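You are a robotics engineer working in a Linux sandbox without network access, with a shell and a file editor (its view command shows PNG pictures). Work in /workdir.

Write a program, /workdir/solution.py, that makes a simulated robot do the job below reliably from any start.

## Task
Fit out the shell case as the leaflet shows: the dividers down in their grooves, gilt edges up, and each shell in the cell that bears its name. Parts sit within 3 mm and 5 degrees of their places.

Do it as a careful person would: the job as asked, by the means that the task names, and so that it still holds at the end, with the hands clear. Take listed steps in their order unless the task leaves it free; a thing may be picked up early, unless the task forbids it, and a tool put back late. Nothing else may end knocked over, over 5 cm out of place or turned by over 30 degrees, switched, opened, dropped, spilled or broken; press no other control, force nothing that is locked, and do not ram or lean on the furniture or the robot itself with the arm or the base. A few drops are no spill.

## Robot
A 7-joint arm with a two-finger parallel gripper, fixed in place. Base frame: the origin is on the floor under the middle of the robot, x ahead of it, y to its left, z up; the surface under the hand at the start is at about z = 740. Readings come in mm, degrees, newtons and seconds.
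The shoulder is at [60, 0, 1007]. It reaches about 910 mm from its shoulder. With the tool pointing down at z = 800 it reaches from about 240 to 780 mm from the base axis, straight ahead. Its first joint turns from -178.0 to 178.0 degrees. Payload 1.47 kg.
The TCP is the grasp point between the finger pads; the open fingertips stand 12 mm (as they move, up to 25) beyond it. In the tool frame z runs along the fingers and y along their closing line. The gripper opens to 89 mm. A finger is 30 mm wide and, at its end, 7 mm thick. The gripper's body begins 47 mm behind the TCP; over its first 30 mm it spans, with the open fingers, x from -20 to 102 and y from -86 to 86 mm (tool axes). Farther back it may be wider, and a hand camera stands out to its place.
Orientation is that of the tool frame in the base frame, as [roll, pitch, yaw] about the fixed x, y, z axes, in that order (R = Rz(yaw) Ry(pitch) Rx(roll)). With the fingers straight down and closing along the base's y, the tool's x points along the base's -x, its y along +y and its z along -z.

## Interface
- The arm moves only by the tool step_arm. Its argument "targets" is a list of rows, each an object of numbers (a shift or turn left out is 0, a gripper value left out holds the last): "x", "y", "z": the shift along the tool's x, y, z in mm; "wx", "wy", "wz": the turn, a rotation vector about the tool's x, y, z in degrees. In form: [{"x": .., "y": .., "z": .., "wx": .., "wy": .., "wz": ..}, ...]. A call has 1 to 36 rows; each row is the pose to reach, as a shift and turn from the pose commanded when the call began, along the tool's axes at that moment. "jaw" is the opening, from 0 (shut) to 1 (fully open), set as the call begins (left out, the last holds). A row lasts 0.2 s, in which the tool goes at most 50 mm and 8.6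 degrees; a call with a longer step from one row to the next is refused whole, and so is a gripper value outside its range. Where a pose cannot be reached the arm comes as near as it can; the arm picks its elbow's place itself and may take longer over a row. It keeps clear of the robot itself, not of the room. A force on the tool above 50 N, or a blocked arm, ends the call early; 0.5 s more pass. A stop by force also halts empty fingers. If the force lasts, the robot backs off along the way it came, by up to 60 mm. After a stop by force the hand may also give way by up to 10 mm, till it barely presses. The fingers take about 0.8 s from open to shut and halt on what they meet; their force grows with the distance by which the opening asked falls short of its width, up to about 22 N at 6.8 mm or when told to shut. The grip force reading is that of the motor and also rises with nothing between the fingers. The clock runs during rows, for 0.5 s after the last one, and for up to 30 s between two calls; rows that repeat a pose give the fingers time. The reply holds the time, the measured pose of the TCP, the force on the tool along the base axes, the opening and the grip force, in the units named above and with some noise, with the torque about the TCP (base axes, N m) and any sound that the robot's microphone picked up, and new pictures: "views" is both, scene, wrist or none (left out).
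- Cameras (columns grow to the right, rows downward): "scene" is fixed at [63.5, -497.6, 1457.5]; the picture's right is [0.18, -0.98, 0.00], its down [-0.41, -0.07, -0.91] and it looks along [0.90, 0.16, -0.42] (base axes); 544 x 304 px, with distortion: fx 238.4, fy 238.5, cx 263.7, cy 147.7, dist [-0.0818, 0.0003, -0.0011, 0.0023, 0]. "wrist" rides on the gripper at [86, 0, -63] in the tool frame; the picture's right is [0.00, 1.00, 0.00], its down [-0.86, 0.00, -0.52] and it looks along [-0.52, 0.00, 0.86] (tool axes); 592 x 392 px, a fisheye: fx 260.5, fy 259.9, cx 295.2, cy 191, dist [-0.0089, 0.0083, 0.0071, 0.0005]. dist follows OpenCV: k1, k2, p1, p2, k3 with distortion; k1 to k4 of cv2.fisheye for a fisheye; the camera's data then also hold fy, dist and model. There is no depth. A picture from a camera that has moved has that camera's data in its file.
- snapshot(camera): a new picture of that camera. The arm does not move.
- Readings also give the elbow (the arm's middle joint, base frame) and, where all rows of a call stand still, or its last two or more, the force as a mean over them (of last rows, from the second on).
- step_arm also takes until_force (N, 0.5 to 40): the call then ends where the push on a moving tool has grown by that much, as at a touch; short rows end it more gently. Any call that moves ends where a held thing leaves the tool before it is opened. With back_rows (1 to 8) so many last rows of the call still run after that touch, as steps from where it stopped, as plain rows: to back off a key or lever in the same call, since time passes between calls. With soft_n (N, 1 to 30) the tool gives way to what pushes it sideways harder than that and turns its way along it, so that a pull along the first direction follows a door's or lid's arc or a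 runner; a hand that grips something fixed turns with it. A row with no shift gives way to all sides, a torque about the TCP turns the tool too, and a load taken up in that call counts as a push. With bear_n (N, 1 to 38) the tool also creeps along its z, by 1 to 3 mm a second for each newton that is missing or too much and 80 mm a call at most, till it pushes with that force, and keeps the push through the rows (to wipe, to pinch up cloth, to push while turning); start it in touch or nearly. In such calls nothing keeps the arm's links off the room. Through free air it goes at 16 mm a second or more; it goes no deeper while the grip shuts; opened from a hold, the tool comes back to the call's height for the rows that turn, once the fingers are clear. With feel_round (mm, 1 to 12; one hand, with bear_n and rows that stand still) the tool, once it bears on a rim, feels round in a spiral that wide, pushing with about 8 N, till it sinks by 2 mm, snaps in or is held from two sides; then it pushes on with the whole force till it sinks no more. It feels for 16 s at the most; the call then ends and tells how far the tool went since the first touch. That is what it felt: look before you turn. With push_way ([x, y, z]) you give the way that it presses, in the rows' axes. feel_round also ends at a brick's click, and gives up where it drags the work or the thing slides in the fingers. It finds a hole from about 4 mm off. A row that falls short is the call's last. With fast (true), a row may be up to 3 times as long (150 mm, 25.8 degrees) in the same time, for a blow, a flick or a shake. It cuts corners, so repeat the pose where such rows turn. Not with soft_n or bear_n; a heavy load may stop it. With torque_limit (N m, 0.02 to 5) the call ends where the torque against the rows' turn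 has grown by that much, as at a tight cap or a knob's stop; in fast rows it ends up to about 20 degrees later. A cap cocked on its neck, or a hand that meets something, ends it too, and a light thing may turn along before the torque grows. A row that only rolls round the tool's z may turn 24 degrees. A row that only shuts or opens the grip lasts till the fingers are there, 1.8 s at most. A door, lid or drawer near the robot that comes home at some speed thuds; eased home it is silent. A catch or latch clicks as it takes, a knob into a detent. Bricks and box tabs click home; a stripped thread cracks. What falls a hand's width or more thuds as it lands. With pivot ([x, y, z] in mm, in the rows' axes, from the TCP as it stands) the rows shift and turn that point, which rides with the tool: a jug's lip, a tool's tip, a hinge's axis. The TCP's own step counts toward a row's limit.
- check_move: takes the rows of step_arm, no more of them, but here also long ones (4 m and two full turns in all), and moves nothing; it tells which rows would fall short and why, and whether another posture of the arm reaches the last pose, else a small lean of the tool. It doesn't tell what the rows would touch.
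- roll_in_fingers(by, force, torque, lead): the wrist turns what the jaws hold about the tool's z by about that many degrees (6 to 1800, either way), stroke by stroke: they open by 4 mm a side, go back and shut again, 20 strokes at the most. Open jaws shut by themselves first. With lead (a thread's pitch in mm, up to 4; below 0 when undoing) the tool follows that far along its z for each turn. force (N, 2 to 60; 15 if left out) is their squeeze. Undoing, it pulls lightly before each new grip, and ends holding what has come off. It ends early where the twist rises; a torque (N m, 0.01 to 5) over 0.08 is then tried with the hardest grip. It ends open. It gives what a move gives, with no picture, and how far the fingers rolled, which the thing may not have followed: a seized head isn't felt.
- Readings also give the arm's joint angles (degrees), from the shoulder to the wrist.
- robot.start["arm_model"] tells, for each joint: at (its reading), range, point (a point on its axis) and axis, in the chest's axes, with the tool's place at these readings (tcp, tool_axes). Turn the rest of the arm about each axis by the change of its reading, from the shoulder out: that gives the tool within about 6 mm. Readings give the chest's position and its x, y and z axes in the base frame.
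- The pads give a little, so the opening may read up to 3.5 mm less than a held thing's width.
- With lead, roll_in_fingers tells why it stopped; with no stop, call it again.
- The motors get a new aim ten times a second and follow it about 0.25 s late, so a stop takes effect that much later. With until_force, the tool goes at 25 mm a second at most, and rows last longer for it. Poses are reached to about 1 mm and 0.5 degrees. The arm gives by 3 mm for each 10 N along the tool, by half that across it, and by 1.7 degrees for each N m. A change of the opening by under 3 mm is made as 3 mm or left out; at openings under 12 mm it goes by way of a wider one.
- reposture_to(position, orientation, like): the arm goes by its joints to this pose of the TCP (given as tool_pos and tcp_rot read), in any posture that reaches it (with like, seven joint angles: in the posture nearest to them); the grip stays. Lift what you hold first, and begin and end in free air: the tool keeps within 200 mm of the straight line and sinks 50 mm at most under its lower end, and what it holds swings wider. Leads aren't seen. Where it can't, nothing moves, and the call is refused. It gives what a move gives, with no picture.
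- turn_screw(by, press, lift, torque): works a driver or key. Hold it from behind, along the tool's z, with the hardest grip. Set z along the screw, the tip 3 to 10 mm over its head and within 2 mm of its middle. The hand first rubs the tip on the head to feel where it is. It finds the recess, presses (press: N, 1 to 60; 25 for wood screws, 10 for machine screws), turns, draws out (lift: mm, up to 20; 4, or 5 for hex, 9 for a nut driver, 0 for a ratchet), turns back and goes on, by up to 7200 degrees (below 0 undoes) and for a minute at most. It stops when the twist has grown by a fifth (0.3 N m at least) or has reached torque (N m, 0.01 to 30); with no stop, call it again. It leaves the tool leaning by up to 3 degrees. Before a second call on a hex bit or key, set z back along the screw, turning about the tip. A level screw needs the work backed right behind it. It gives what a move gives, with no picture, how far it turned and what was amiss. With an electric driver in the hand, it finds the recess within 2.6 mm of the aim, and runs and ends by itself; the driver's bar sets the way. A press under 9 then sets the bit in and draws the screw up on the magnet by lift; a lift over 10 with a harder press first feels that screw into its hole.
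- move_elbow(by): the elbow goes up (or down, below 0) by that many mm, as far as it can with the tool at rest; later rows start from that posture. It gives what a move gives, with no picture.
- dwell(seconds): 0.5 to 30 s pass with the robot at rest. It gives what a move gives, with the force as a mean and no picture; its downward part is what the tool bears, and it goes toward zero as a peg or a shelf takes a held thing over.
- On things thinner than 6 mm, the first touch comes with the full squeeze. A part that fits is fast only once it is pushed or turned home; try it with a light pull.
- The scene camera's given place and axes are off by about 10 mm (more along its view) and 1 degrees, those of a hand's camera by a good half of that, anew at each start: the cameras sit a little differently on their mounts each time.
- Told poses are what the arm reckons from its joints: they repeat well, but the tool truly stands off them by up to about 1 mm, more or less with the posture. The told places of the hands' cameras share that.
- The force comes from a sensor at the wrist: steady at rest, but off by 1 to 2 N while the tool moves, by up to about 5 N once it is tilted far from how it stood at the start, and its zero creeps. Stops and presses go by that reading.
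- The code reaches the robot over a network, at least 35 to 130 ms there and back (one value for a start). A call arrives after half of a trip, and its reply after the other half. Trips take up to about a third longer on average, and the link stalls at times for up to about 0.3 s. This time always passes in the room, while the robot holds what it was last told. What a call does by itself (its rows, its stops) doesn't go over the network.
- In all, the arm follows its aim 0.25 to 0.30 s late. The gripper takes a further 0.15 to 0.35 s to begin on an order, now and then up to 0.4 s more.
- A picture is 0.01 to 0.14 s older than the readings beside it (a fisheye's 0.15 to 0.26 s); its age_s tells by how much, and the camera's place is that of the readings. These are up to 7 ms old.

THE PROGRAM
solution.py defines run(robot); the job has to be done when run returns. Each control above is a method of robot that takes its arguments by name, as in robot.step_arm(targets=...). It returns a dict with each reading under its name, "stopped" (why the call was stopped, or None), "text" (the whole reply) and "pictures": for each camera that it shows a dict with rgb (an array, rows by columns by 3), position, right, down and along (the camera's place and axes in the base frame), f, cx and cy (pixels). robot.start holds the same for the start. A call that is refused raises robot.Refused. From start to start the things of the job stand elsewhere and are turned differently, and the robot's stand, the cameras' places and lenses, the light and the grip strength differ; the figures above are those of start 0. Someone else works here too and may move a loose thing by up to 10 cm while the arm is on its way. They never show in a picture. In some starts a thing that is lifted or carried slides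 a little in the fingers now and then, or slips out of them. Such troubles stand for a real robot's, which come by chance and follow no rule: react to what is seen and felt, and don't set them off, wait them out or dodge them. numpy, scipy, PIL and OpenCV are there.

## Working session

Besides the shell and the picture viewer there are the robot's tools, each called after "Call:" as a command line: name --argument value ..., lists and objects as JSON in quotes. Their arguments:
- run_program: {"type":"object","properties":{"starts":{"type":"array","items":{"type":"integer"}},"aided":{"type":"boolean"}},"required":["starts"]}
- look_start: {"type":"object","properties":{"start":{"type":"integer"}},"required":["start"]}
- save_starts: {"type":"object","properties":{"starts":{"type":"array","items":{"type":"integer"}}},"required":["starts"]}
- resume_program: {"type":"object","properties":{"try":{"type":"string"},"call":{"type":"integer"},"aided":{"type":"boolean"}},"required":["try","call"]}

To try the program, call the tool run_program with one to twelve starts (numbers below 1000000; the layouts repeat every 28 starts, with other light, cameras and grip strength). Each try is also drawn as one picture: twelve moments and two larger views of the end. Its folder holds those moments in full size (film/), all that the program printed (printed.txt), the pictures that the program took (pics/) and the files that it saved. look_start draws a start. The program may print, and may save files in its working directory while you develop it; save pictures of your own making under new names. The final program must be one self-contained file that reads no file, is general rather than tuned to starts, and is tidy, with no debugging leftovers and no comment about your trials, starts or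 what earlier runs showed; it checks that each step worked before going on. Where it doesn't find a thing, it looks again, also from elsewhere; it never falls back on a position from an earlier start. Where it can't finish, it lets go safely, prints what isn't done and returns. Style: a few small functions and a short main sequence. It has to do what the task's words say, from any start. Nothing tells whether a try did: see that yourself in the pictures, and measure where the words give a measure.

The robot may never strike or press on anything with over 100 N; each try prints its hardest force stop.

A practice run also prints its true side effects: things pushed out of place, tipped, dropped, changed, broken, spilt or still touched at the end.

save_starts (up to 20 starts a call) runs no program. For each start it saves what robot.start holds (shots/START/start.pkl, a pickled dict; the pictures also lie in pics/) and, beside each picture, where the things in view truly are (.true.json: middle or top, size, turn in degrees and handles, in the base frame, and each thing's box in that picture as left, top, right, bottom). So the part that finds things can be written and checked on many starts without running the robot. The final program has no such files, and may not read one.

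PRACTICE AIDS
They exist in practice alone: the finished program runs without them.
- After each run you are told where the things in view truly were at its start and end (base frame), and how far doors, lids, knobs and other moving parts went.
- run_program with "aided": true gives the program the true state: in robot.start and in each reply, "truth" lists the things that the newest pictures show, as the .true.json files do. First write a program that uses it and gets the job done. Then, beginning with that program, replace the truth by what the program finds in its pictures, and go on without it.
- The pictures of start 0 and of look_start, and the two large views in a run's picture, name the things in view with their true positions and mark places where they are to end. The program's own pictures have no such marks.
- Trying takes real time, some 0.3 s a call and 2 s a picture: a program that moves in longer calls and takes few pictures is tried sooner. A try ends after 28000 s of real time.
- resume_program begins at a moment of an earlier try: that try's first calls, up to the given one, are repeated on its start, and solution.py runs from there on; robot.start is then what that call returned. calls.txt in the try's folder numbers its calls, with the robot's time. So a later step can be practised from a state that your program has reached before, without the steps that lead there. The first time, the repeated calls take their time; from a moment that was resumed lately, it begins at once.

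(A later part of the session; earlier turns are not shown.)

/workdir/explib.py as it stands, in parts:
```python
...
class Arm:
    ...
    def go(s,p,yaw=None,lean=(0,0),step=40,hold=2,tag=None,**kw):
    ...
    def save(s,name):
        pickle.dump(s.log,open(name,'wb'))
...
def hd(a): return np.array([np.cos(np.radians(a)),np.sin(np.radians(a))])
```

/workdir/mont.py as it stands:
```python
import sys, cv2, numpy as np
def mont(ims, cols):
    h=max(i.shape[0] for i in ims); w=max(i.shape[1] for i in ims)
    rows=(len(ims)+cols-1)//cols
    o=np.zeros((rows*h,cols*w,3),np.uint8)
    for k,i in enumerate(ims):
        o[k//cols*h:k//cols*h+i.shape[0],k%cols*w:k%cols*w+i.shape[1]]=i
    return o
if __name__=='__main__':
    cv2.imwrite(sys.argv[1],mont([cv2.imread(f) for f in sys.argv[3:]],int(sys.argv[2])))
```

```bash
cd /workdir; cat > cam0.py <<'E'
import numpy as np, cv2, pickle
from scipy.spatial.transform import Rotation as Rot
class View:
    def __init__(s,pic,mount=np.zeros(6)):
        s.pic=pic; s.rgb=pic['rgb']; s.A=np.array([pic['right'],pic['down'],pic['along']]).T
        s.A=Rot.from_matrix(s.A).as_matrix()
        s.set(mount)
    def set(s,m):
        s.pos=np.array(s.pic['position'])+s.A@m[:3]; s.R=s.A@Rot.from_rotvec(m[3:6],degrees=True).as_matrix(); s.m=m
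        return s
    def project(s,P):
        c=(np.asarray(P,float)-s.pos)@s.R; r=np.hypot(c[...,0],c[...,1])+1e-9; t=np.arctan2(r,c[...,2]); k=s.pic['dist']
        d=t*(1+k[0]*t**2+k[1]*t**4+k[2]*t**6+k[3]*t**8)/r
        m=s.m
        g=1+(m[6] if len(m)>6 else 0)
        if len(m)>9: d=d*(1+m[9]*t**2)
        o=m[7:9] if len(m)>8 else (0,0)
        return np.stack([g*s.pic['f']*d*c[...,0]+s.pic['cx']+o[0],g*s.pic['fy']*d*c[...,1]+s.pic['cy']+o[1]],-1)
    def plan(s,c,yaw,z,hx,hy,res,img=None,interp=cv2.INTER_CUBIC):
        u,v=np.meshgrid(np.arange(-hx,hx+1e-6,res),-np.arange(-hy,hy+1e-6,res)); a=np.radians(yaw)
        P=np.stack([c[0]+u*np.cos(a)-v*np.sin(a),c[1]+u*np.sin(a)+v*np.cos(a),0*u+z],-1)
        q=s.project(P).astype(np.float32)
        return cv2.remap(s.rgb if img is None else img,q[...,0],q[...,1],interp)
E
python3 - <<'E'
from cam0 import *
from mont import mont
L=pickle.load(open('runs/005_start0/log.pkl','rb'))
V=[View(r['pictures']['wrist']) for t,r in L if t=='case']
cv2.imwrite('view/a.png',mont([v.plan((447,204),93,774,140,125,.6) for v in V[:8]],4)[...,::-1])
E
```

```text
(no output)
```

View /workdir/view/a.png

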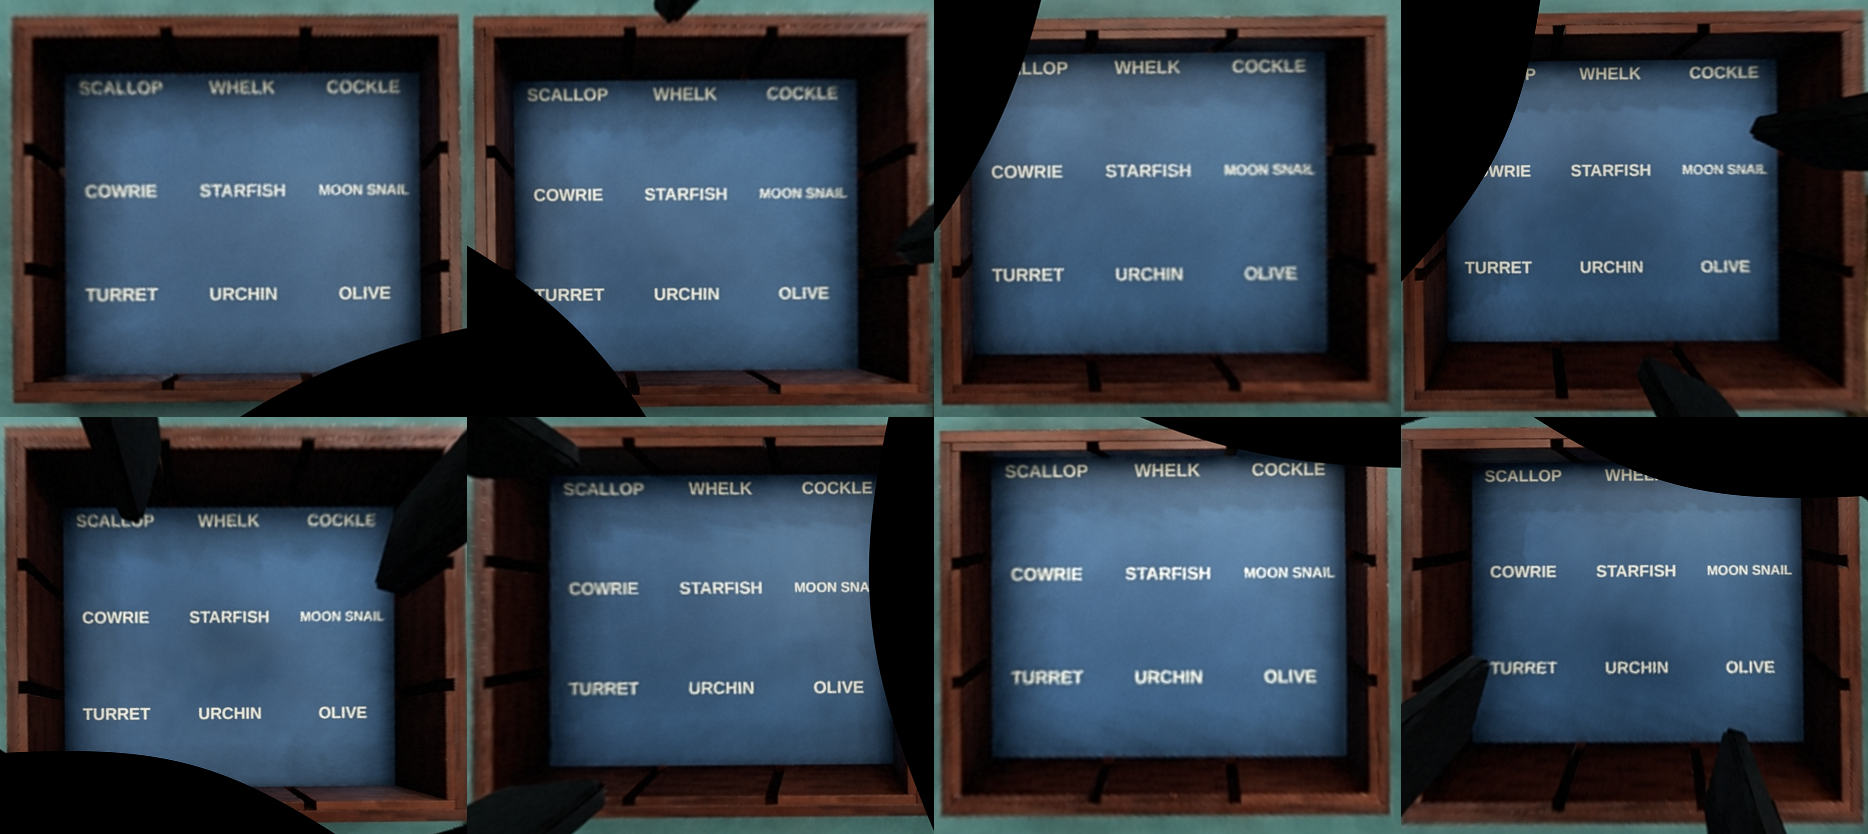

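```bash
cd /workdir; cat > ba0.py <<'E'
from cam0 import *
from mont import mont
from scipy.optimize import least_squares
L=pickle.load(open('runs/005_start0/log.pkl','rb'))
V=[View(r['pictures']['wrist']) for t,r in L if t=='case']
C=np.array([447,204.]);Y=93;a=np.radians(Y);Rz=np.array([[np.cos(a),-np.sin(a)],[np.sin(a),np.cos(a)]])
res=.25
def white(v): 
    g=v.rgb[...,0].astype(np.float32); return g-cv2.GaussianBlur(g,(0,0),6)
m=np.zeros(10); Z=746
cent=np.array([(x*80.,y*68+26.) for y in(1,0,-1) for x in(-1,0,1)])
for it in range(3):
    obs=[]
    for k,c in enumerate(cent):
      for dx in (-14,14):
        w=C+Rz@(c+[dx,0])
        t=V[0].set(m).plan(w,Y,Z,18,6,res,white(V[0]))
        for i,v in enumerate(V):
            S=10 if it==0 else 3
            p=v.set(m).plan(w,Y,Z,18+S,6+S,res,white(v))
            r=cv2.matchTemplate(p,t,cv2.TM_CCOEFF_NORMED); y,x=np.unravel_index(r.argmax(),r.shape)
            if r.max()<.85 or min(x,y)<1 or max(x,y)>r.shape[0]-2: continue
            sx=.5*(r[y,x-1]-r[y,x+1])/(r[y,x-1]+r[y,x+1]-2*r[y,x]); sy=.5*(r[y-1,x]-r[y+1,x])/(r[y-1,x]+r[y+1,x]-2*r[y,x])
            d=np.array([(x+sx)*res-S,-((y+sy)*res-S)])
            obs.append((i,2*k+(dx>0),v.project(np.r_[w+Rz@d,Z])))
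    P0=np.array([C+Rz@(c+[dx,0]) for c in cent for dx in(-14,14)])
    def f(x,mode):
        mm=x[:10].copy()
        if mode<1: mm[6:]=0
        P=np.c_[P0+x[11:47].reshape(-1,2),np.full(18,746+x[10])]; E=x[47:].reshape(-1,6)
        out=[]
        for i,v in enumerate(V):
            v.set(mm); v.pos=v.pos+E[i,:3]; v.R=Rot.from_rotvec(E[i,3:],degrees=True).as_matrix()@v.R
        for i,k,q in obs: out+=list((V[i].project(P[k])-q)/.1)
        return np.r_[out,(E/(np.array([.3,.3,.3,.05,.05,.05]) if mode!=-1 else 1e-3)).ravel(),x[:10]*1e-3,x[11:47]*1e-3]
    for mode in ((0,) if it<2 else (-1,1,0)):
        s=least_squares(f,np.zeros(47+6*len(V)),args=(mode,),loss='soft_l1',x_scale='jac')
        print(mode,len(obs),'rms px',np.sqrt((s.fun[:2*len(obs)]**2).mean())*.1,s.x[:11].round(3))
    m=s.x[:10].copy(); m[6:]=0; Z=746+s.x[10]
print(s.x[47:].reshape(-1,6).round(2))
pickle.dump((m,s.x[47:].reshape(-1,6)),open('mount0.pkl','wb'))
E
python3 ba0.py
```

```text
0 163 rms px 0.9571038868268849 [ 2.8000e+00 -1.3346e+01  2.9504e+01  2.5000e-02 -1.5200e-01 -1.5800e-01
  0.0000e+00  0.0000e+00  0.0000e+00 -0.0000e+00 -2.4841e+01]
0 166 rms px 0.060016824354426804 [  3.09  -14.76   31.939   0.062  -0.269   0.035   0.      0.      0.
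   0.    -27.908]
-1 166 rms px 0.1761644505934989 [  2.722 -13.18   29.333   0.054  -0.131  -0.173  -0.     -0.      0.
  -0.    -24.734]
1 166 rms px 0.045182452788796665 [ 2.9810e+00 -1.5393e+01  3.2598e+01  8.5000e-02 -2.4400e-01 -4.0000e-03
  2.0000e-03 -3.7000e-02 -5.1500e-01 -5.0000e-03 -2.8395e+01]
0 166 rms px 0.059966785975699405 [  3.099 -15.285  32.81    0.063  -0.274   0.049   0.      0.      0.
  -0.    -28.927]
[[-0.09 -0.02 -0.01 -0.01  0.01  0.03]
 [-0.    0.08 -0.13 -0.01  0.04 -0.04]
 [-0.41 -0.06  0.15  0.01  0.02 -0.07]
 [ 0.06  0.18 -0.29 -0.04  0.02 -0.05]
 [ 0.27 -0.   -0.06 -0.01  0.05  0.03]
 [-0.11  0.01  0.01 -0.    0.02  0.08]
 [-0.04 -0.19  0.09 -0.   -0.01  0.04]
 [ 0.11  0.03  0.13 -0.07  0.08 -0.02]
 [ 0.1   0.    0.16  0.01  0.02 -0.01]
 [ 0.01 -0.03 -0.09 -0.02 -0.02  0.01]]
```

```bash
cd /workdir; sed -i 's/np.full(18,746+x\[10\])/np.full(18,746.)/; s/Z=746+s.x\[10\]/Z=746/' ba0.py; python3 ba0.py; python3 - <<'E'
from cam0 import *
from mont import mont
L=pickle.load(open('runs/005_start0/log.pkl','rb'))
m,E=pickle.load(open('mount0.pkl','rb'))
V=[View(r['pictures']['wrist'],m) for t,r in L if t=='case']
g=lambda im:(255*(im/255.)**.55).astype(np.uint8)
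ims=[]
for v in (V[0],V[4]):
    im=g(v.plan((447,204),93,774,140,125,.3))
    for x in (-130,-124,-118,118,124,130,-44,-37,37,44): cv2.line(im,(round((x+140)/.3),0),(round((x+140)/.3),30),(255,255,0),1); cv2.line(im,(round((x+140)/.3),800),(round((x+140)/.3),833),(255,255,0),1)
    for y in (-112,-106,-100,100,106,112,-38,-31,31,38): cv2.line(im,(0,round((125-y)/.3)),(25,round((125-y)/.3)),(255,255,0),1); cv2.line(im,(905,round((125-y)/.3)),(933,round((125-y)/.3)),(255,255,0),1)
    ims.append(im)
cv2.imwrite('view/a.png',mont(ims,2)[...,::-1])
E
```

```text
0 163 rms px 0.9572139114024056 [ 2.80800e+00 -4.83000e-01  8.26400e+00  2.50000e-02 -1.44000e-01
 -1.72000e-01  0.00000e+00  0.00000e+00  0.00000e+00 -0.00000e+00
 -7.23462e+02]
0 166 rms px 0.060156921872096786 [ 3.095000e+00 -3.150000e-01  8.081000e+00  6.200000e-02 -2.580000e-01
  1.800000e-02 -0.000000e+00 -0.000000e+00 -0.000000e+00  0.000000e+00
  1.788779e+03]
-1 166 rms px 0.17921993072770603 [ 2.701000e+00 -3.720000e-01  8.201000e+00  5.400000e-02 -1.050000e-01
 -2.270000e-01  0.000000e+00 -0.000000e+00 -0.000000e+00  0.000000e+00
 -1.154975e+03]
1 166 rms px 0.04522501180587899 [ 2.99000e+00 -6.89000e-01  8.32400e+00  8.90000e-02 -2.32000e-01
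 -2.10000e-02  2.00000e-03 -3.00000e-02 -5.33000e-01 -5.00000e-03
  6.49319e+02]
0 166 rms px 0.05955920459681827 [ 3.10100e+00 -3.07000e-01  8.07400e+00  6.40000e-02 -2.61000e-01
  2.50000e-02 -0.00000e+00  0.00000e+00 -0.00000e+00 -0.00000e+00
 -2.84346e+02]
[[-0.15 -0.02 -0.02 -0.01  0.02  0.03]
 [-0.03  0.03 -0.13 -0.01  0.05 -0.04]
 [-0.39 -0.07  0.15  0.01  0.01 -0.07]
 [ 0.07  0.15 -0.29 -0.04  0.02 -0.05]
 [ 0.31  0.01 -0.05 -0.01  0.04  0.03]
 [-0.12 -0.04  0.01 -0.    0.02  0.08]
 [-0.01 -0.16  0.08 -0.   -0.01  0.04]
 [ 0.13  0.06  0.13 -0.07  0.07 -0.02]
 [ 0.09  0.05  0.16  0.01  0.02 -0.01]
 [ 0.04 -0.01 -0.08 -0.01 -0.03  0.01]]
```

View /workdir/view/a.png

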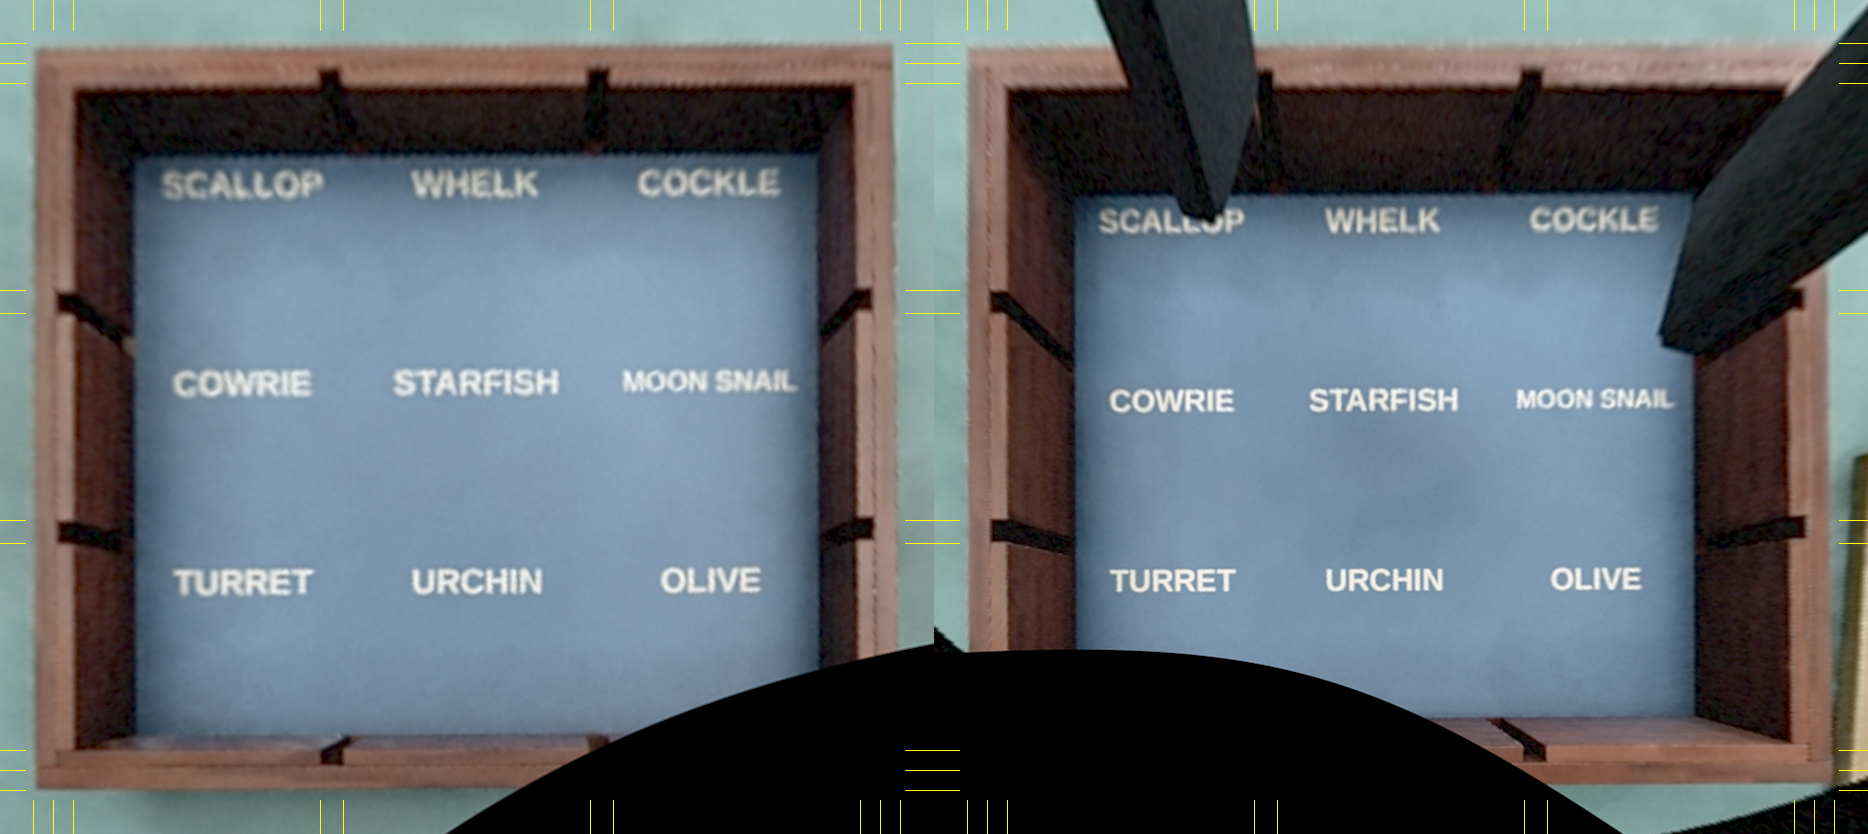

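```bash
cd /workdir; cat > geo0.py <<'E'
from cam0 import *
from scipy.ndimage import gaussian_filter1d as gf
L=pickle.load(open('runs/005_start0/log.pkl','rb'))
m,E=pickle.load(open('mount0.pkl','rb'))
V=[View(r['pictures']['wrist'],m) for t,r in L if t=='case']
for i,v in enumerate(V): v.pos=v.pos+E[i,:3]; v.R=Rot.from_rotvec(E[i,3:],degrees=True).as_matrix()@v.R
C=np.array([447,204.]);Y=93;a=np.radians(Y);Rz=np.array([[np.cos(a),-np.sin(a)],[np.sin(a),np.cos(a)]])
def edge(v,z,axis,at,span,ch,sign,w=3):
    t=np.arange(-w,w,.05); s=np.linspace(*span,30)
    T,S=np.meshgrid(t+at,s); P=np.stack([T,S] if axis==0 else [S,T],-1)@Rz.T+C
    q=v.project(np.dstack([P,0*T+z])).astype(np.float32)
    if q.min()<0 or q[...,1].max()>391: return np.nan
    im=v.rgb.astype(np.float32)@np.array(ch,np.float32)
    p=cv2.remap(im,q[...,0],q[...,1],cv2.INTER_LINEAR).mean(0); g=sign*gf(p,8,order=1)
    k=g.argmax()
    if g[k]<.25: return np.nan
    return at+t[k]
np.set_printoptions(precision=2,suppress=True,linewidth=200)
for z in (771,772,773,774):
    print(z)
    X=np.array([[edge(v,z,0,-129,(-25,25),(1,-1,0),1),edge(v,z,0,129,(-25,25),(1,-1,0),-1),edge(v,z,1,-112,(-25,25),(1,-1,0),1),edge(v,z,1,112,(-25,25),(1,-1,0),-1)] for v in V])
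    print(X[:,1]-X[:,0],(X[:,1]+X[:,0])/2);print(X[:,3]-X[:,2],(X[:,3]+X[:,2])/2)
print('floor')
X=np.array([[edge(v,746,0,-118,(-25,20),(-1,0,1),1),edge(v,746,0,118,(-25,20),(-1,0,1),-1),edge(v,746,1,-100,(-25,25),(-1,0,1),1),edge(v,746,1,100,(-25,25),(-1,0,1),-1)] for v in V]);print(X.T)
z=772.5
print('inner')
X=np.array([[edge(v,z,0,-118,(-25,20),(1,0,0),-1),edge(v,z,0,118,(-25,20),(1,0,0),1),edge(v,z,1,-100,(-25,25),(1,0,0),-1),edge(v,z,1,100,(-25,25),(1,0,0),1)] for v in V]);print(X.T)
for sx in(-1,1):
  for sy in(-1,1):
    lo=np.array([edge(v,z,1,sy*34.5-3.5,(sx*119.5,sx*122),(1,0,0),-1) for v in V]);hi=np.array([edge(v,z,1,sy*34.5+3.5,(sx*119.5,sx*122),(1,0,0),1) for v in V]); d=np.array([edge(v,z,0,sx*123,(sy*34.5-1.5,sy*34.5+1.5),(1,0,0),sx) for v in V])
    print('long groove',sx,sy,np.nanmedian(hi-lo),np.nanmedian(hi+lo)/2,np.nanmedian(d))
    lo=np.array([edge(v,z,0,sx*40.5-3.5,(sy*101.5,sy*104),(1,0,0),-1) for v in V]);hi=np.array([edge(v,z,0,sx*40.5+3.5,(sy*101.5,sy*104),(1,0,0),1) for v in V]); d=np.array([edge(v,z,1,sy*105,(sx*40.5-1.5,sx*40.5+1.5),(1,0,0),sy) for v in V])
    print('short groove',sx,sy,np.nanmedian(hi-lo),np.nanmedian(hi+lo)/2,np.nanmedian(d))
E
python3 geo0.py; python3 - <<'E'
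from cam0 import *
from mont import mont
L=pickle.load(open('runs/005_start0/log.pkl','rb'))
m,E=pickle.load(open('mount0.pkl','rb'))
T={t['name']:t for t in L[0][1]['truth']}
ims=[]
for t,r in L:
    if t and 'small ' in t:
        v=View(r['pictures']['wrist'],m); q=T[t]
        im=v.plan(q['centre'],q['yaw'],q['centre'][2]-3,38,38,.25); cv2.putText(im,t[6:],(5,15),0,.5,(255,255,255)); cv2.drawMarker(im,(152,152),(0,255,255),0,10)
        ims.append(im)
cv2.imwrite('view/a.png',mont(ims,6)[...,::-1])
E
```

```text
771
[261.8     nan    nan    nan 262.7     nan 262.05    nan    nan 261.1 ] [-0.4    nan   nan   nan -0.1    nan -0.28   nan   nan -0.65]
[   nan 226.25 226.75 228.4     nan 227.6     nan    nan 227.7  225.45] [  nan  1.02  0.22 -0.     nan  0.3    nan   nan  0.45  1.22]
772
[261.15    nan    nan    nan 262.35    nan 261.3  262.15    nan 260.65] [-0.62   nan   nan   nan -0.18   nan -0.5  -0.23   nan -0.78]
[   nan 225.55 225.5  227.15    nan 226.2     nan    nan 226.6  224.85] [ nan 1.12 0.45 0.12  nan 0.45  nan  nan 0.75 1.02]
773
[260.3     nan    nan    nan 260.9     nan 260.35 260.85    nan 260.05] [-0.8    nan   nan   nan -0.6    nan -0.63 -0.63   nan -0.78]
[   nan 224.05 224.3  225.      nan 224.5     nan    nan 224.85 224.  ] [ nan 0.87 0.6  0.4   nan 0.5   nan  nan 0.67 0.65]
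774
[259.      nan    nan    nan 258.45    nan 258.95 258.55    nan 259.1 ] [-0.75   nan   nan   nan -0.83   nan -0.53 -0.53   nan -0.7 ]
[   nan 222.35 223.1  222.75    nan 222.8     nan    nan 222.7  223.15] [ nan 0.47 0.8  0.72  nan 0.5   nan  nan 0.4  0.27]
floor
[[-118.9  -118.6      nan     nan -118.7  -118.65 -118.85 -118.75 -119.   -119.05]
 [ 117.35  117.5   117.75  117.9   117.5      nan  117.7   117.5      nan  117.1 ]
 [ -99.35  -99.25  -99.6   -99.7      nan  -99.65  -99.8   -99.65  -99.6   -99.8 ]
 [ 100.9   100.9   100.65  100.7   100.85  100.55     nan     nan  100.6   101.15]]
inner
[[-119.5  -119.35     nan     nan -119.8  -119.9  -119.4  -119.95 -120.15 -119.35]
 [ 117.75  118.15  118.15  118.9   118.5      nan  117.95  118.4      nan  117.6 ]
 [ -99.5   -99.45  -99.85 -100.6      nan  -99.95  -99.8  -100.65 -100.05  -99.85]
 [ 101.35  101.5   101.2   101.5   101.9   101.35  100.95     nan  101.8   101.05]]
long groove -1 -1 7.050000000000001 -34.42500000000001 -124.4
short groove -1 -1 7.349999999999998 -41.087500000000006 -105.62500000000001
long groove -1 1 7.025000000000002 35.062499999999986 -124.9
short groove -1 1 7.050000000000004 -41.75000000000001 106.37499999999997
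long groove 1 -1 7.049999999999997 -33.625000000000014 123.44999999999999
short groove 1 -1 7.149999999999999 40.52499999999999 -104.95000000000002
long groove 1 1 7.049999999999997 36.249999999999986 122.99999999999999
short groove 1 1 6.949999999999999 39.637499999999996 106.69999999999999
```

View /workdir/view/a.png

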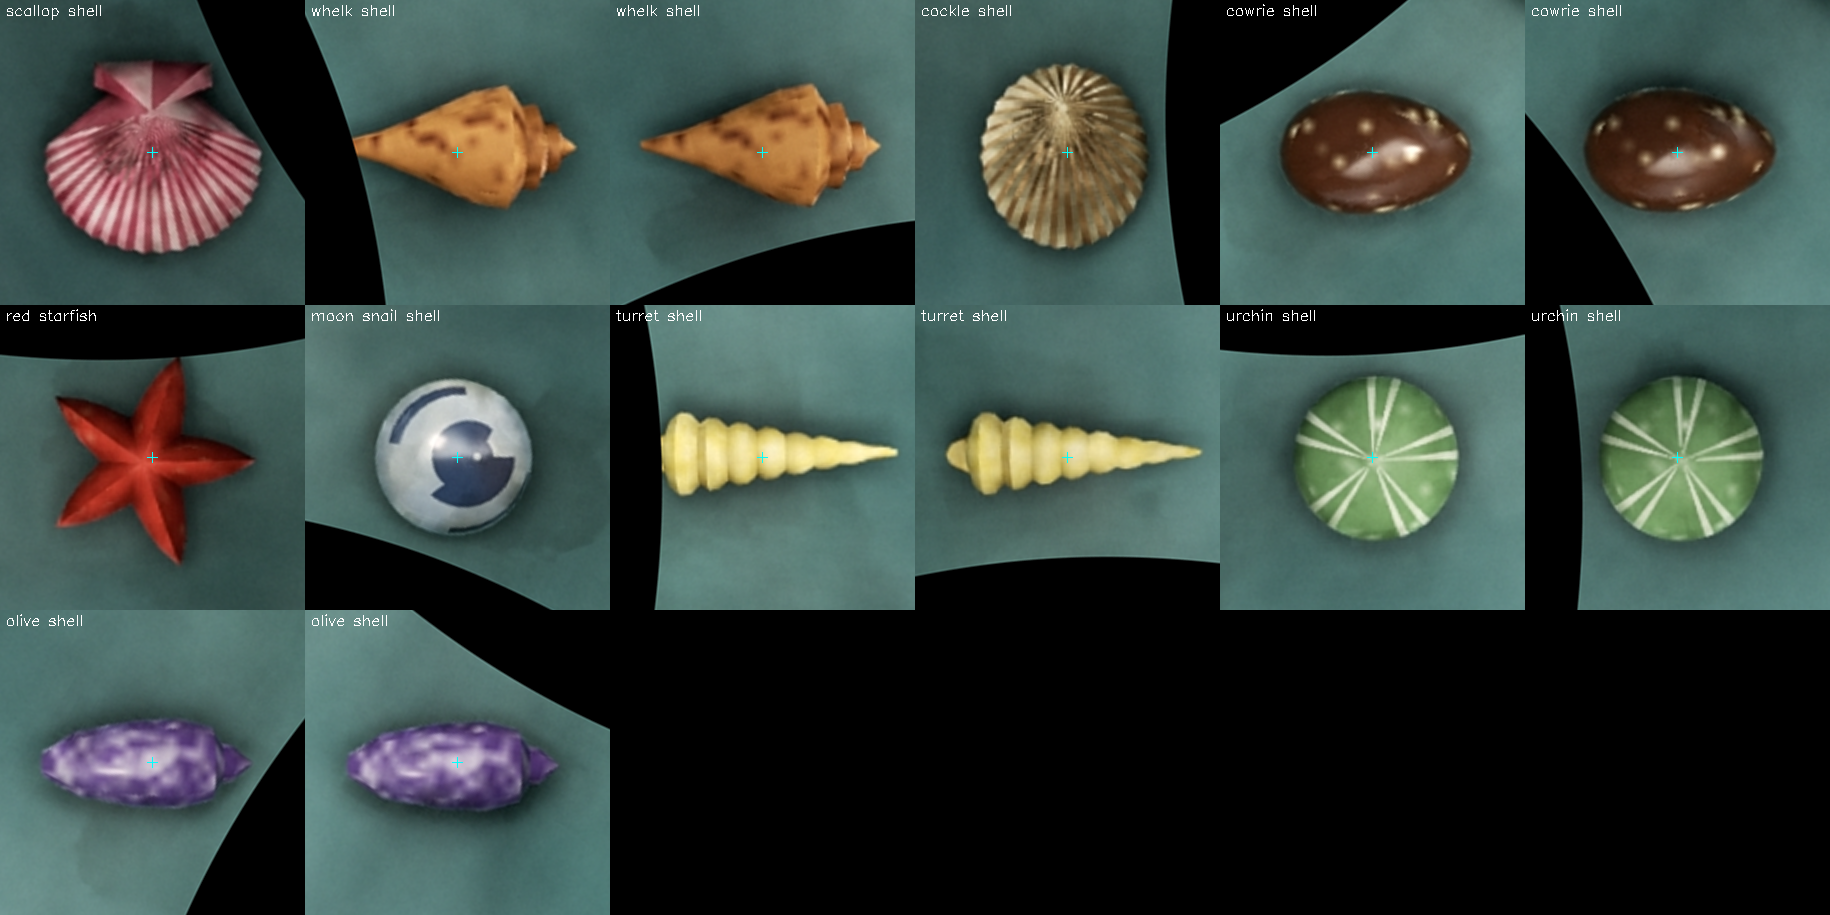

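```bash
cd /workdir; cat >> cam0.py <<'E'
import json
def load(path):
    d=json.load(open(path+'.json')); d={k:(np.array(v) if isinstance(v,list) else v) for k,v in d.items()}
    d['rgb']=cv2.imread(path+'.png')[...,::-1].copy(); return d
E
python3 - <<'E'
from cam0 import *
from mont import mont
m,E=pickle.load(open('mount0.pkl','rb'))
g=lambda im:(255*(im/255.)**.6).astype(np.uint8)
def ticks(im,hx,hy,res,step=10):
    for x in np.arange(-hx//step*step,hx,step): cv2.line(im,(round((x+hx)/res),0),(round((x+hx)/res),16 if x%50==0 else 7),(255,255,0),1)
    for y in np.arange(-hy//step*step,hy,step): cv2.line(im,(0,round((hy-y)/res)),(16 if y%50==0 else 7,round((hy-y)/res)),(255,255,0),1)
    return im
v=View(load('runs/004_start0/pics/016_wrist'),m)
a=ticks(g(v.plan((520,486),-1,773.3,135,105,.3)),135,105,.3)
v2=View(load('runs/004_start0/pics/018_wrist'),m)
b=ticks(g(v.plan((520,486),-1,754.3,135,105,.3)),135,105,.3)
# side faces
def side(v,off):
    u,z=np.meshgrid(np.arange(-135,135.01,.3),np.arange(785,735,-.3)); an=np.radians(-1)
    P=np.stack([520+u*np.cos(an)-off*np.sin(an),486+u*np.sin(an)+off*np.cos(an),z],-1); q=v.project(P).astype(np.float32)
    return ticks(g(cv2.remap(v.rgb,q[...,0],q[...,1],cv2.INTER_CUBIC)),135,25,.3)
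c=np.vstack([side(v2,-72+3),side(v2,-24+3)]); d=np.vstack([side(v2,24-3),side(v2,72-3)])
print(v2.pos)
cv2.imwrite('view/a.png',np.vstack([np.hstack([a,b]),np.hstack([c,d])])[...,::-1])
# leaflet
from scipy.optimize import least_squares
v=View(load('runs/004_start0/pics/007_wrist'),m)
cv2.imwrite('view/b.png',cv2.resize(g(v.rgb[90:240,190:380,::-1][::-1,::-1]),None,fx=6,fy=6,interpolation=cv2.INTER_CUBIC))
E
```

```text
[494.49844769 324.78500411 923.61015324]
```

View /workdir/view/a.png

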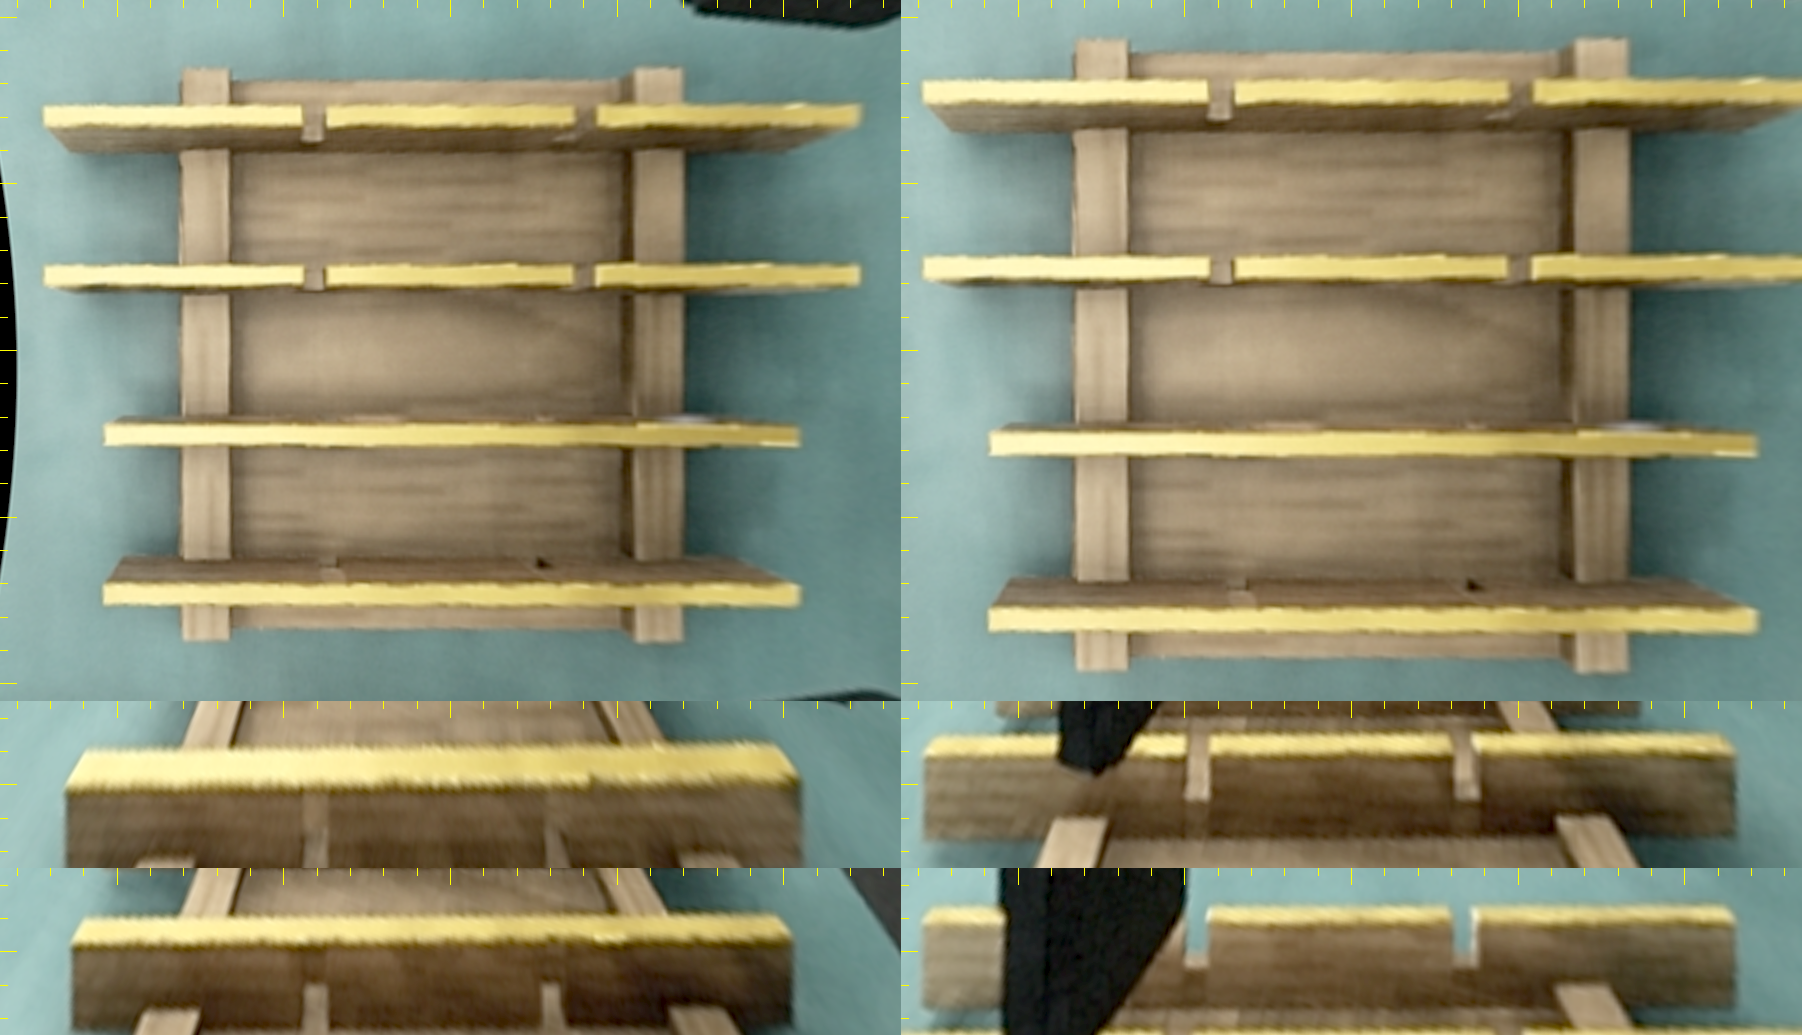

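View /workdir/view/b.png

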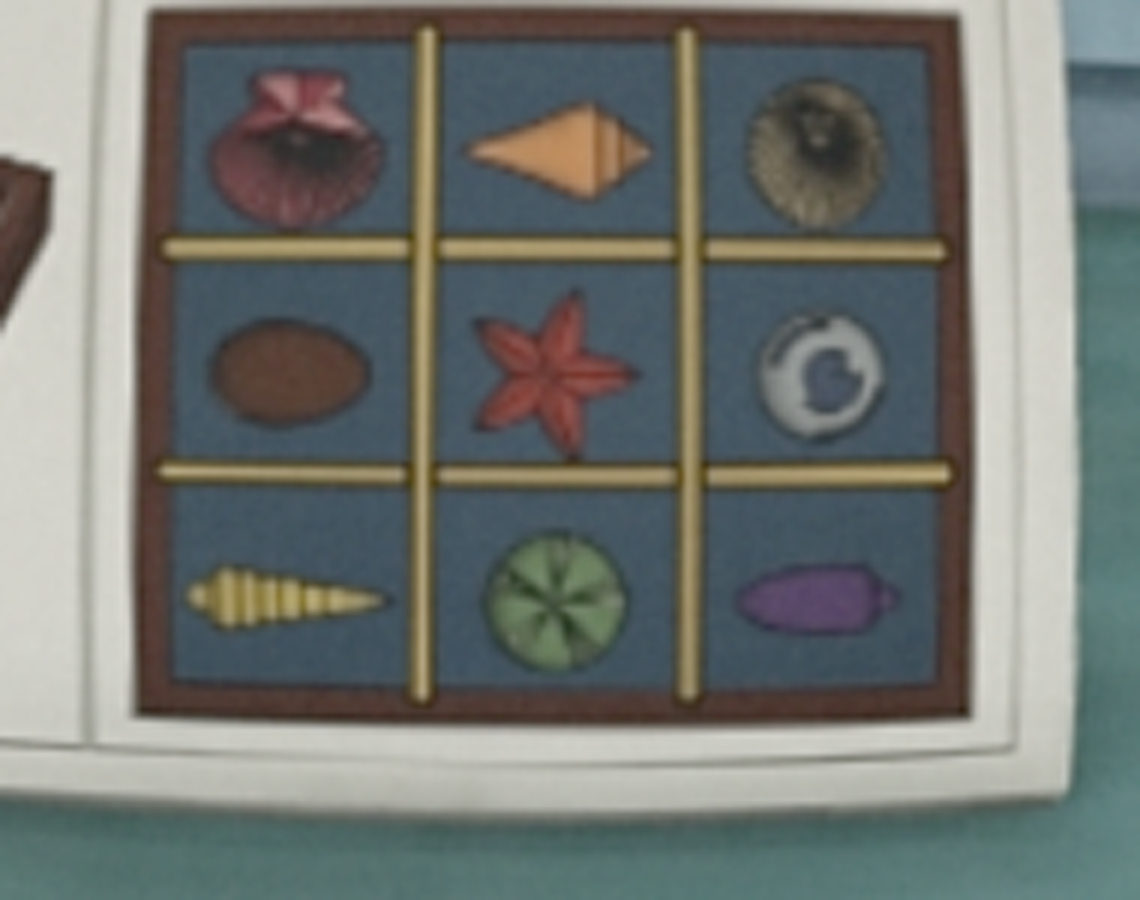

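```bash
cd /workdir; python3 - <<'E'
from cam0 import *
from mont import mont
from scipy.optimize import least_squares
m,E=pickle.load(open('mount0.pkl','rb'))
g=lambda im:(255*(im/255.)**.6).astype(np.uint8)
v=View(load('runs/004_start0/pics/007_wrist'),m)
# corners in the zoomed crop -> picture
cz=np.array([[150,8],[959,16],[972,719],[134,714]],float); c=(cz+.5)/6-.5
px=np.c_[379-c[:,0],239-c[:,1]]
K=np.array([[v.pic['f'],0,v.pic['cx']],[0,v.pic['fy'],v.pic['cy']],[0,0,1]]); D=np.array(v.pic['dist'])
n=cv2.fisheye.undistortPoints(px[None],K,D)[0]
H=cv2.getPerspectiveTransform(np.float32([[-130.5,112.5],[130.5,112.5],[130.5,-112.5],[-130.5,-112.5]]),n.astype(np.float32))
res=.25
u,w=np.meshgrid(np.arange(-135,135.01,res),np.arange(117,-117.01,-res))
q=cv2.fisheye.distortPoints(cv2.perspectiveTransform(np.dstack([u,w]).reshape(1,-1,2),H),K,D).reshape(*u.shape,2).astype(np.float32)
im=g(cv2.remap(v.rgb,q[...,0],q[...,1],cv2.INTER_CUBIC))
S=[[(55,49),(58,28),(44,48)],[(49,32),(52,54),(40,40)],[(64,19),(42,42),(51,20)]]
P=lambda x,y:(round((x+135)/res),round((117-y)/res))
for i in range(3):
  for j in range(3):
    x,y=(j-1)*81,(1-i)*69-4; a,b=S[i][j]
    cv2.rectangle(im,P(x-a/2,y+b/2),P(x+a/2,y-b/2),(255,255,0),1)
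for x in(-40.5,40.5): cv2.line(im,P(x,-117),P(x,117),(0,0,255))
for y in(-34.5,34.5): cv2.line(im,P(-135,y),P(135,y),(0,0,255))
cv2.imwrite('view/a.png',im[...,::-1])
L=pickle.load(open('runs/005_start0/log.pkl','rb'))
J=[r['pictures']['wrist']['rgb'] for t,r in L if t=='jaw']
cv2.imwrite('view/b.png',mont([cv2.resize((255*(j[200:,120:480]/255.)**.4).astype(np.uint8),None,fx=2.4,fy=2.4,interpolation=cv2.INTER_CUBIC) for j in (J[0],J[2],J[3],J[5])],2)[...,::-1])
E
```

```text
(no output)
```

View /workdir/view/a.png

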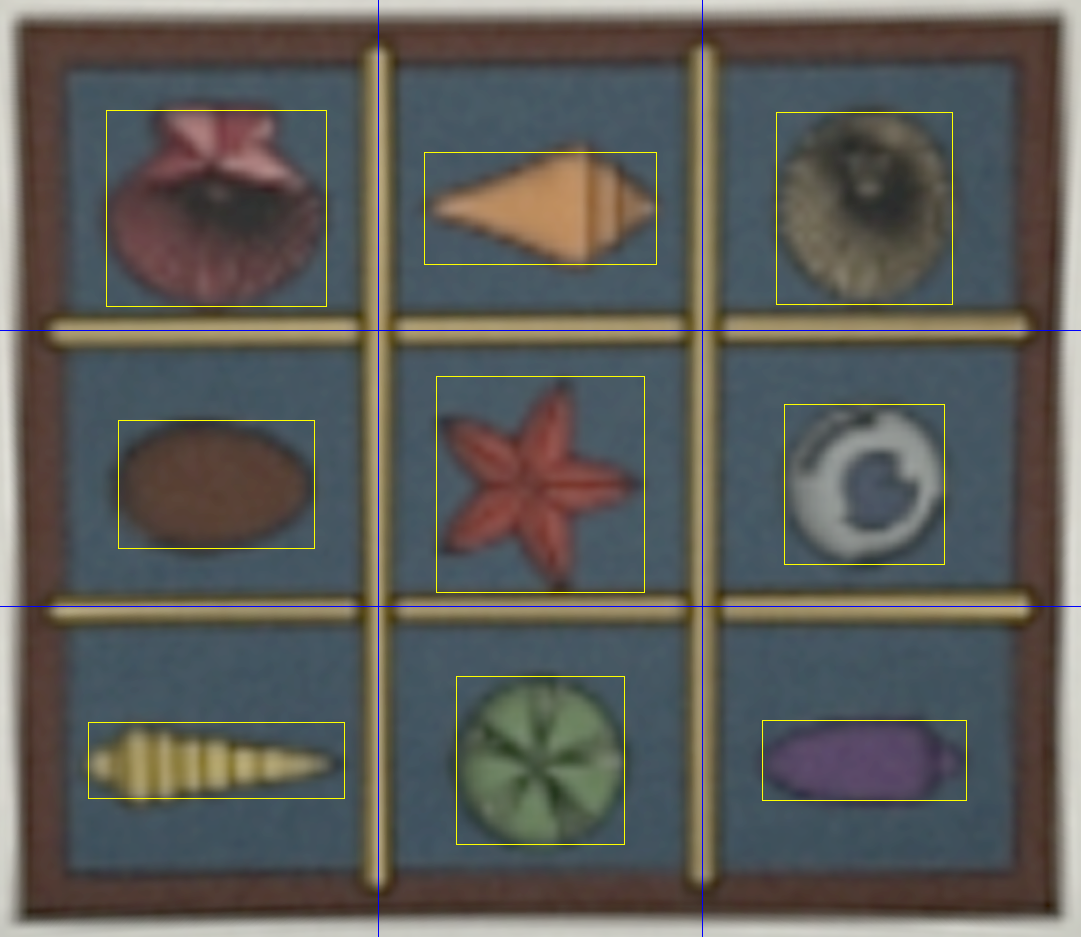

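View /workdir/view/b.png

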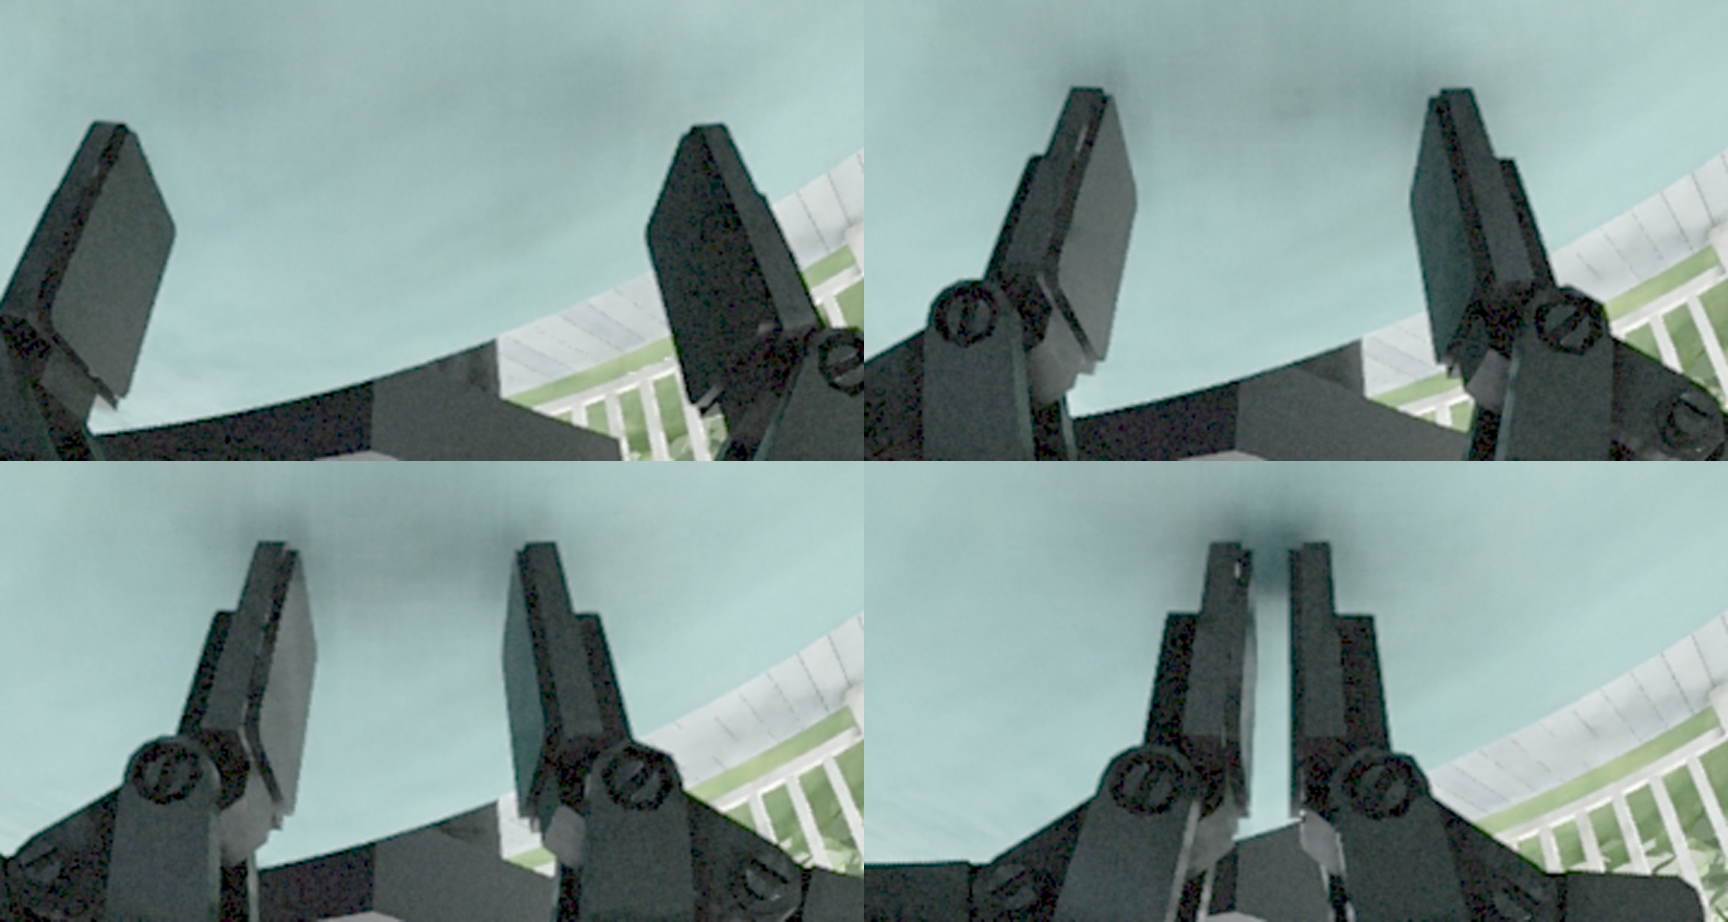

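```bash
cd /workdir; cat explib.py > solution.py; cat >> solution.py <<'E'
def run(robot):
    a=Arm(robot); T=robot.start['truth']; a.log.append(('start',robot.start))
    c=np.array([446.5,203.3]); Y=93.25
    az=np.degrees(np.arctan2(c[1],c[0]-60))
    a.go(a.p,az)
    a.go([*c,850],Y-90,tag='A')
    for k in range(14):
        r=robot.dwell(seconds=1.0); print('dwell',r['t'],r['tool_pos'],r['tcp_rot'],r['joint angles'],r['mean force'],r['ft_torque'])
    for k in range(8):
        a.go([*c,850-3*k-3],step=1.5,hold=0,tag='down')
    for k in range(4):
        a.go([*c,850],step=10,hold=0,tag='up'); a.go([*c,830],step=2,hold=0,tag='down')
    for k in range(8):
        a.go([*(c+[0,.2*k]),830],hold=0,tag='side')
    for k in range(8):
        a.go(a.p,Y-90+.1*k,hold=0,tag='yaw')
    for k in range(4):
        a.go([*c,830],Y-90+2,hold=0); a.go([*c,830],Y-90,hold=0,step=.5,tag='back')
    # finger profile against the wall's inner face
    a.go([*c,830],Y-90,jaw=55/89,hold=4)
    for out in (14,13,12,11,10,9,8,7,6):
        q=c+hd(Y)*(118-27.5-out)
        a.go([*q,802]); a.go([*q,771],step=1.5,until_force=2,tag='prof%d'%out)
        a.go([*q,802],step=10)
    a.save('log.pkl')
E
```

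```text
(no output)
```

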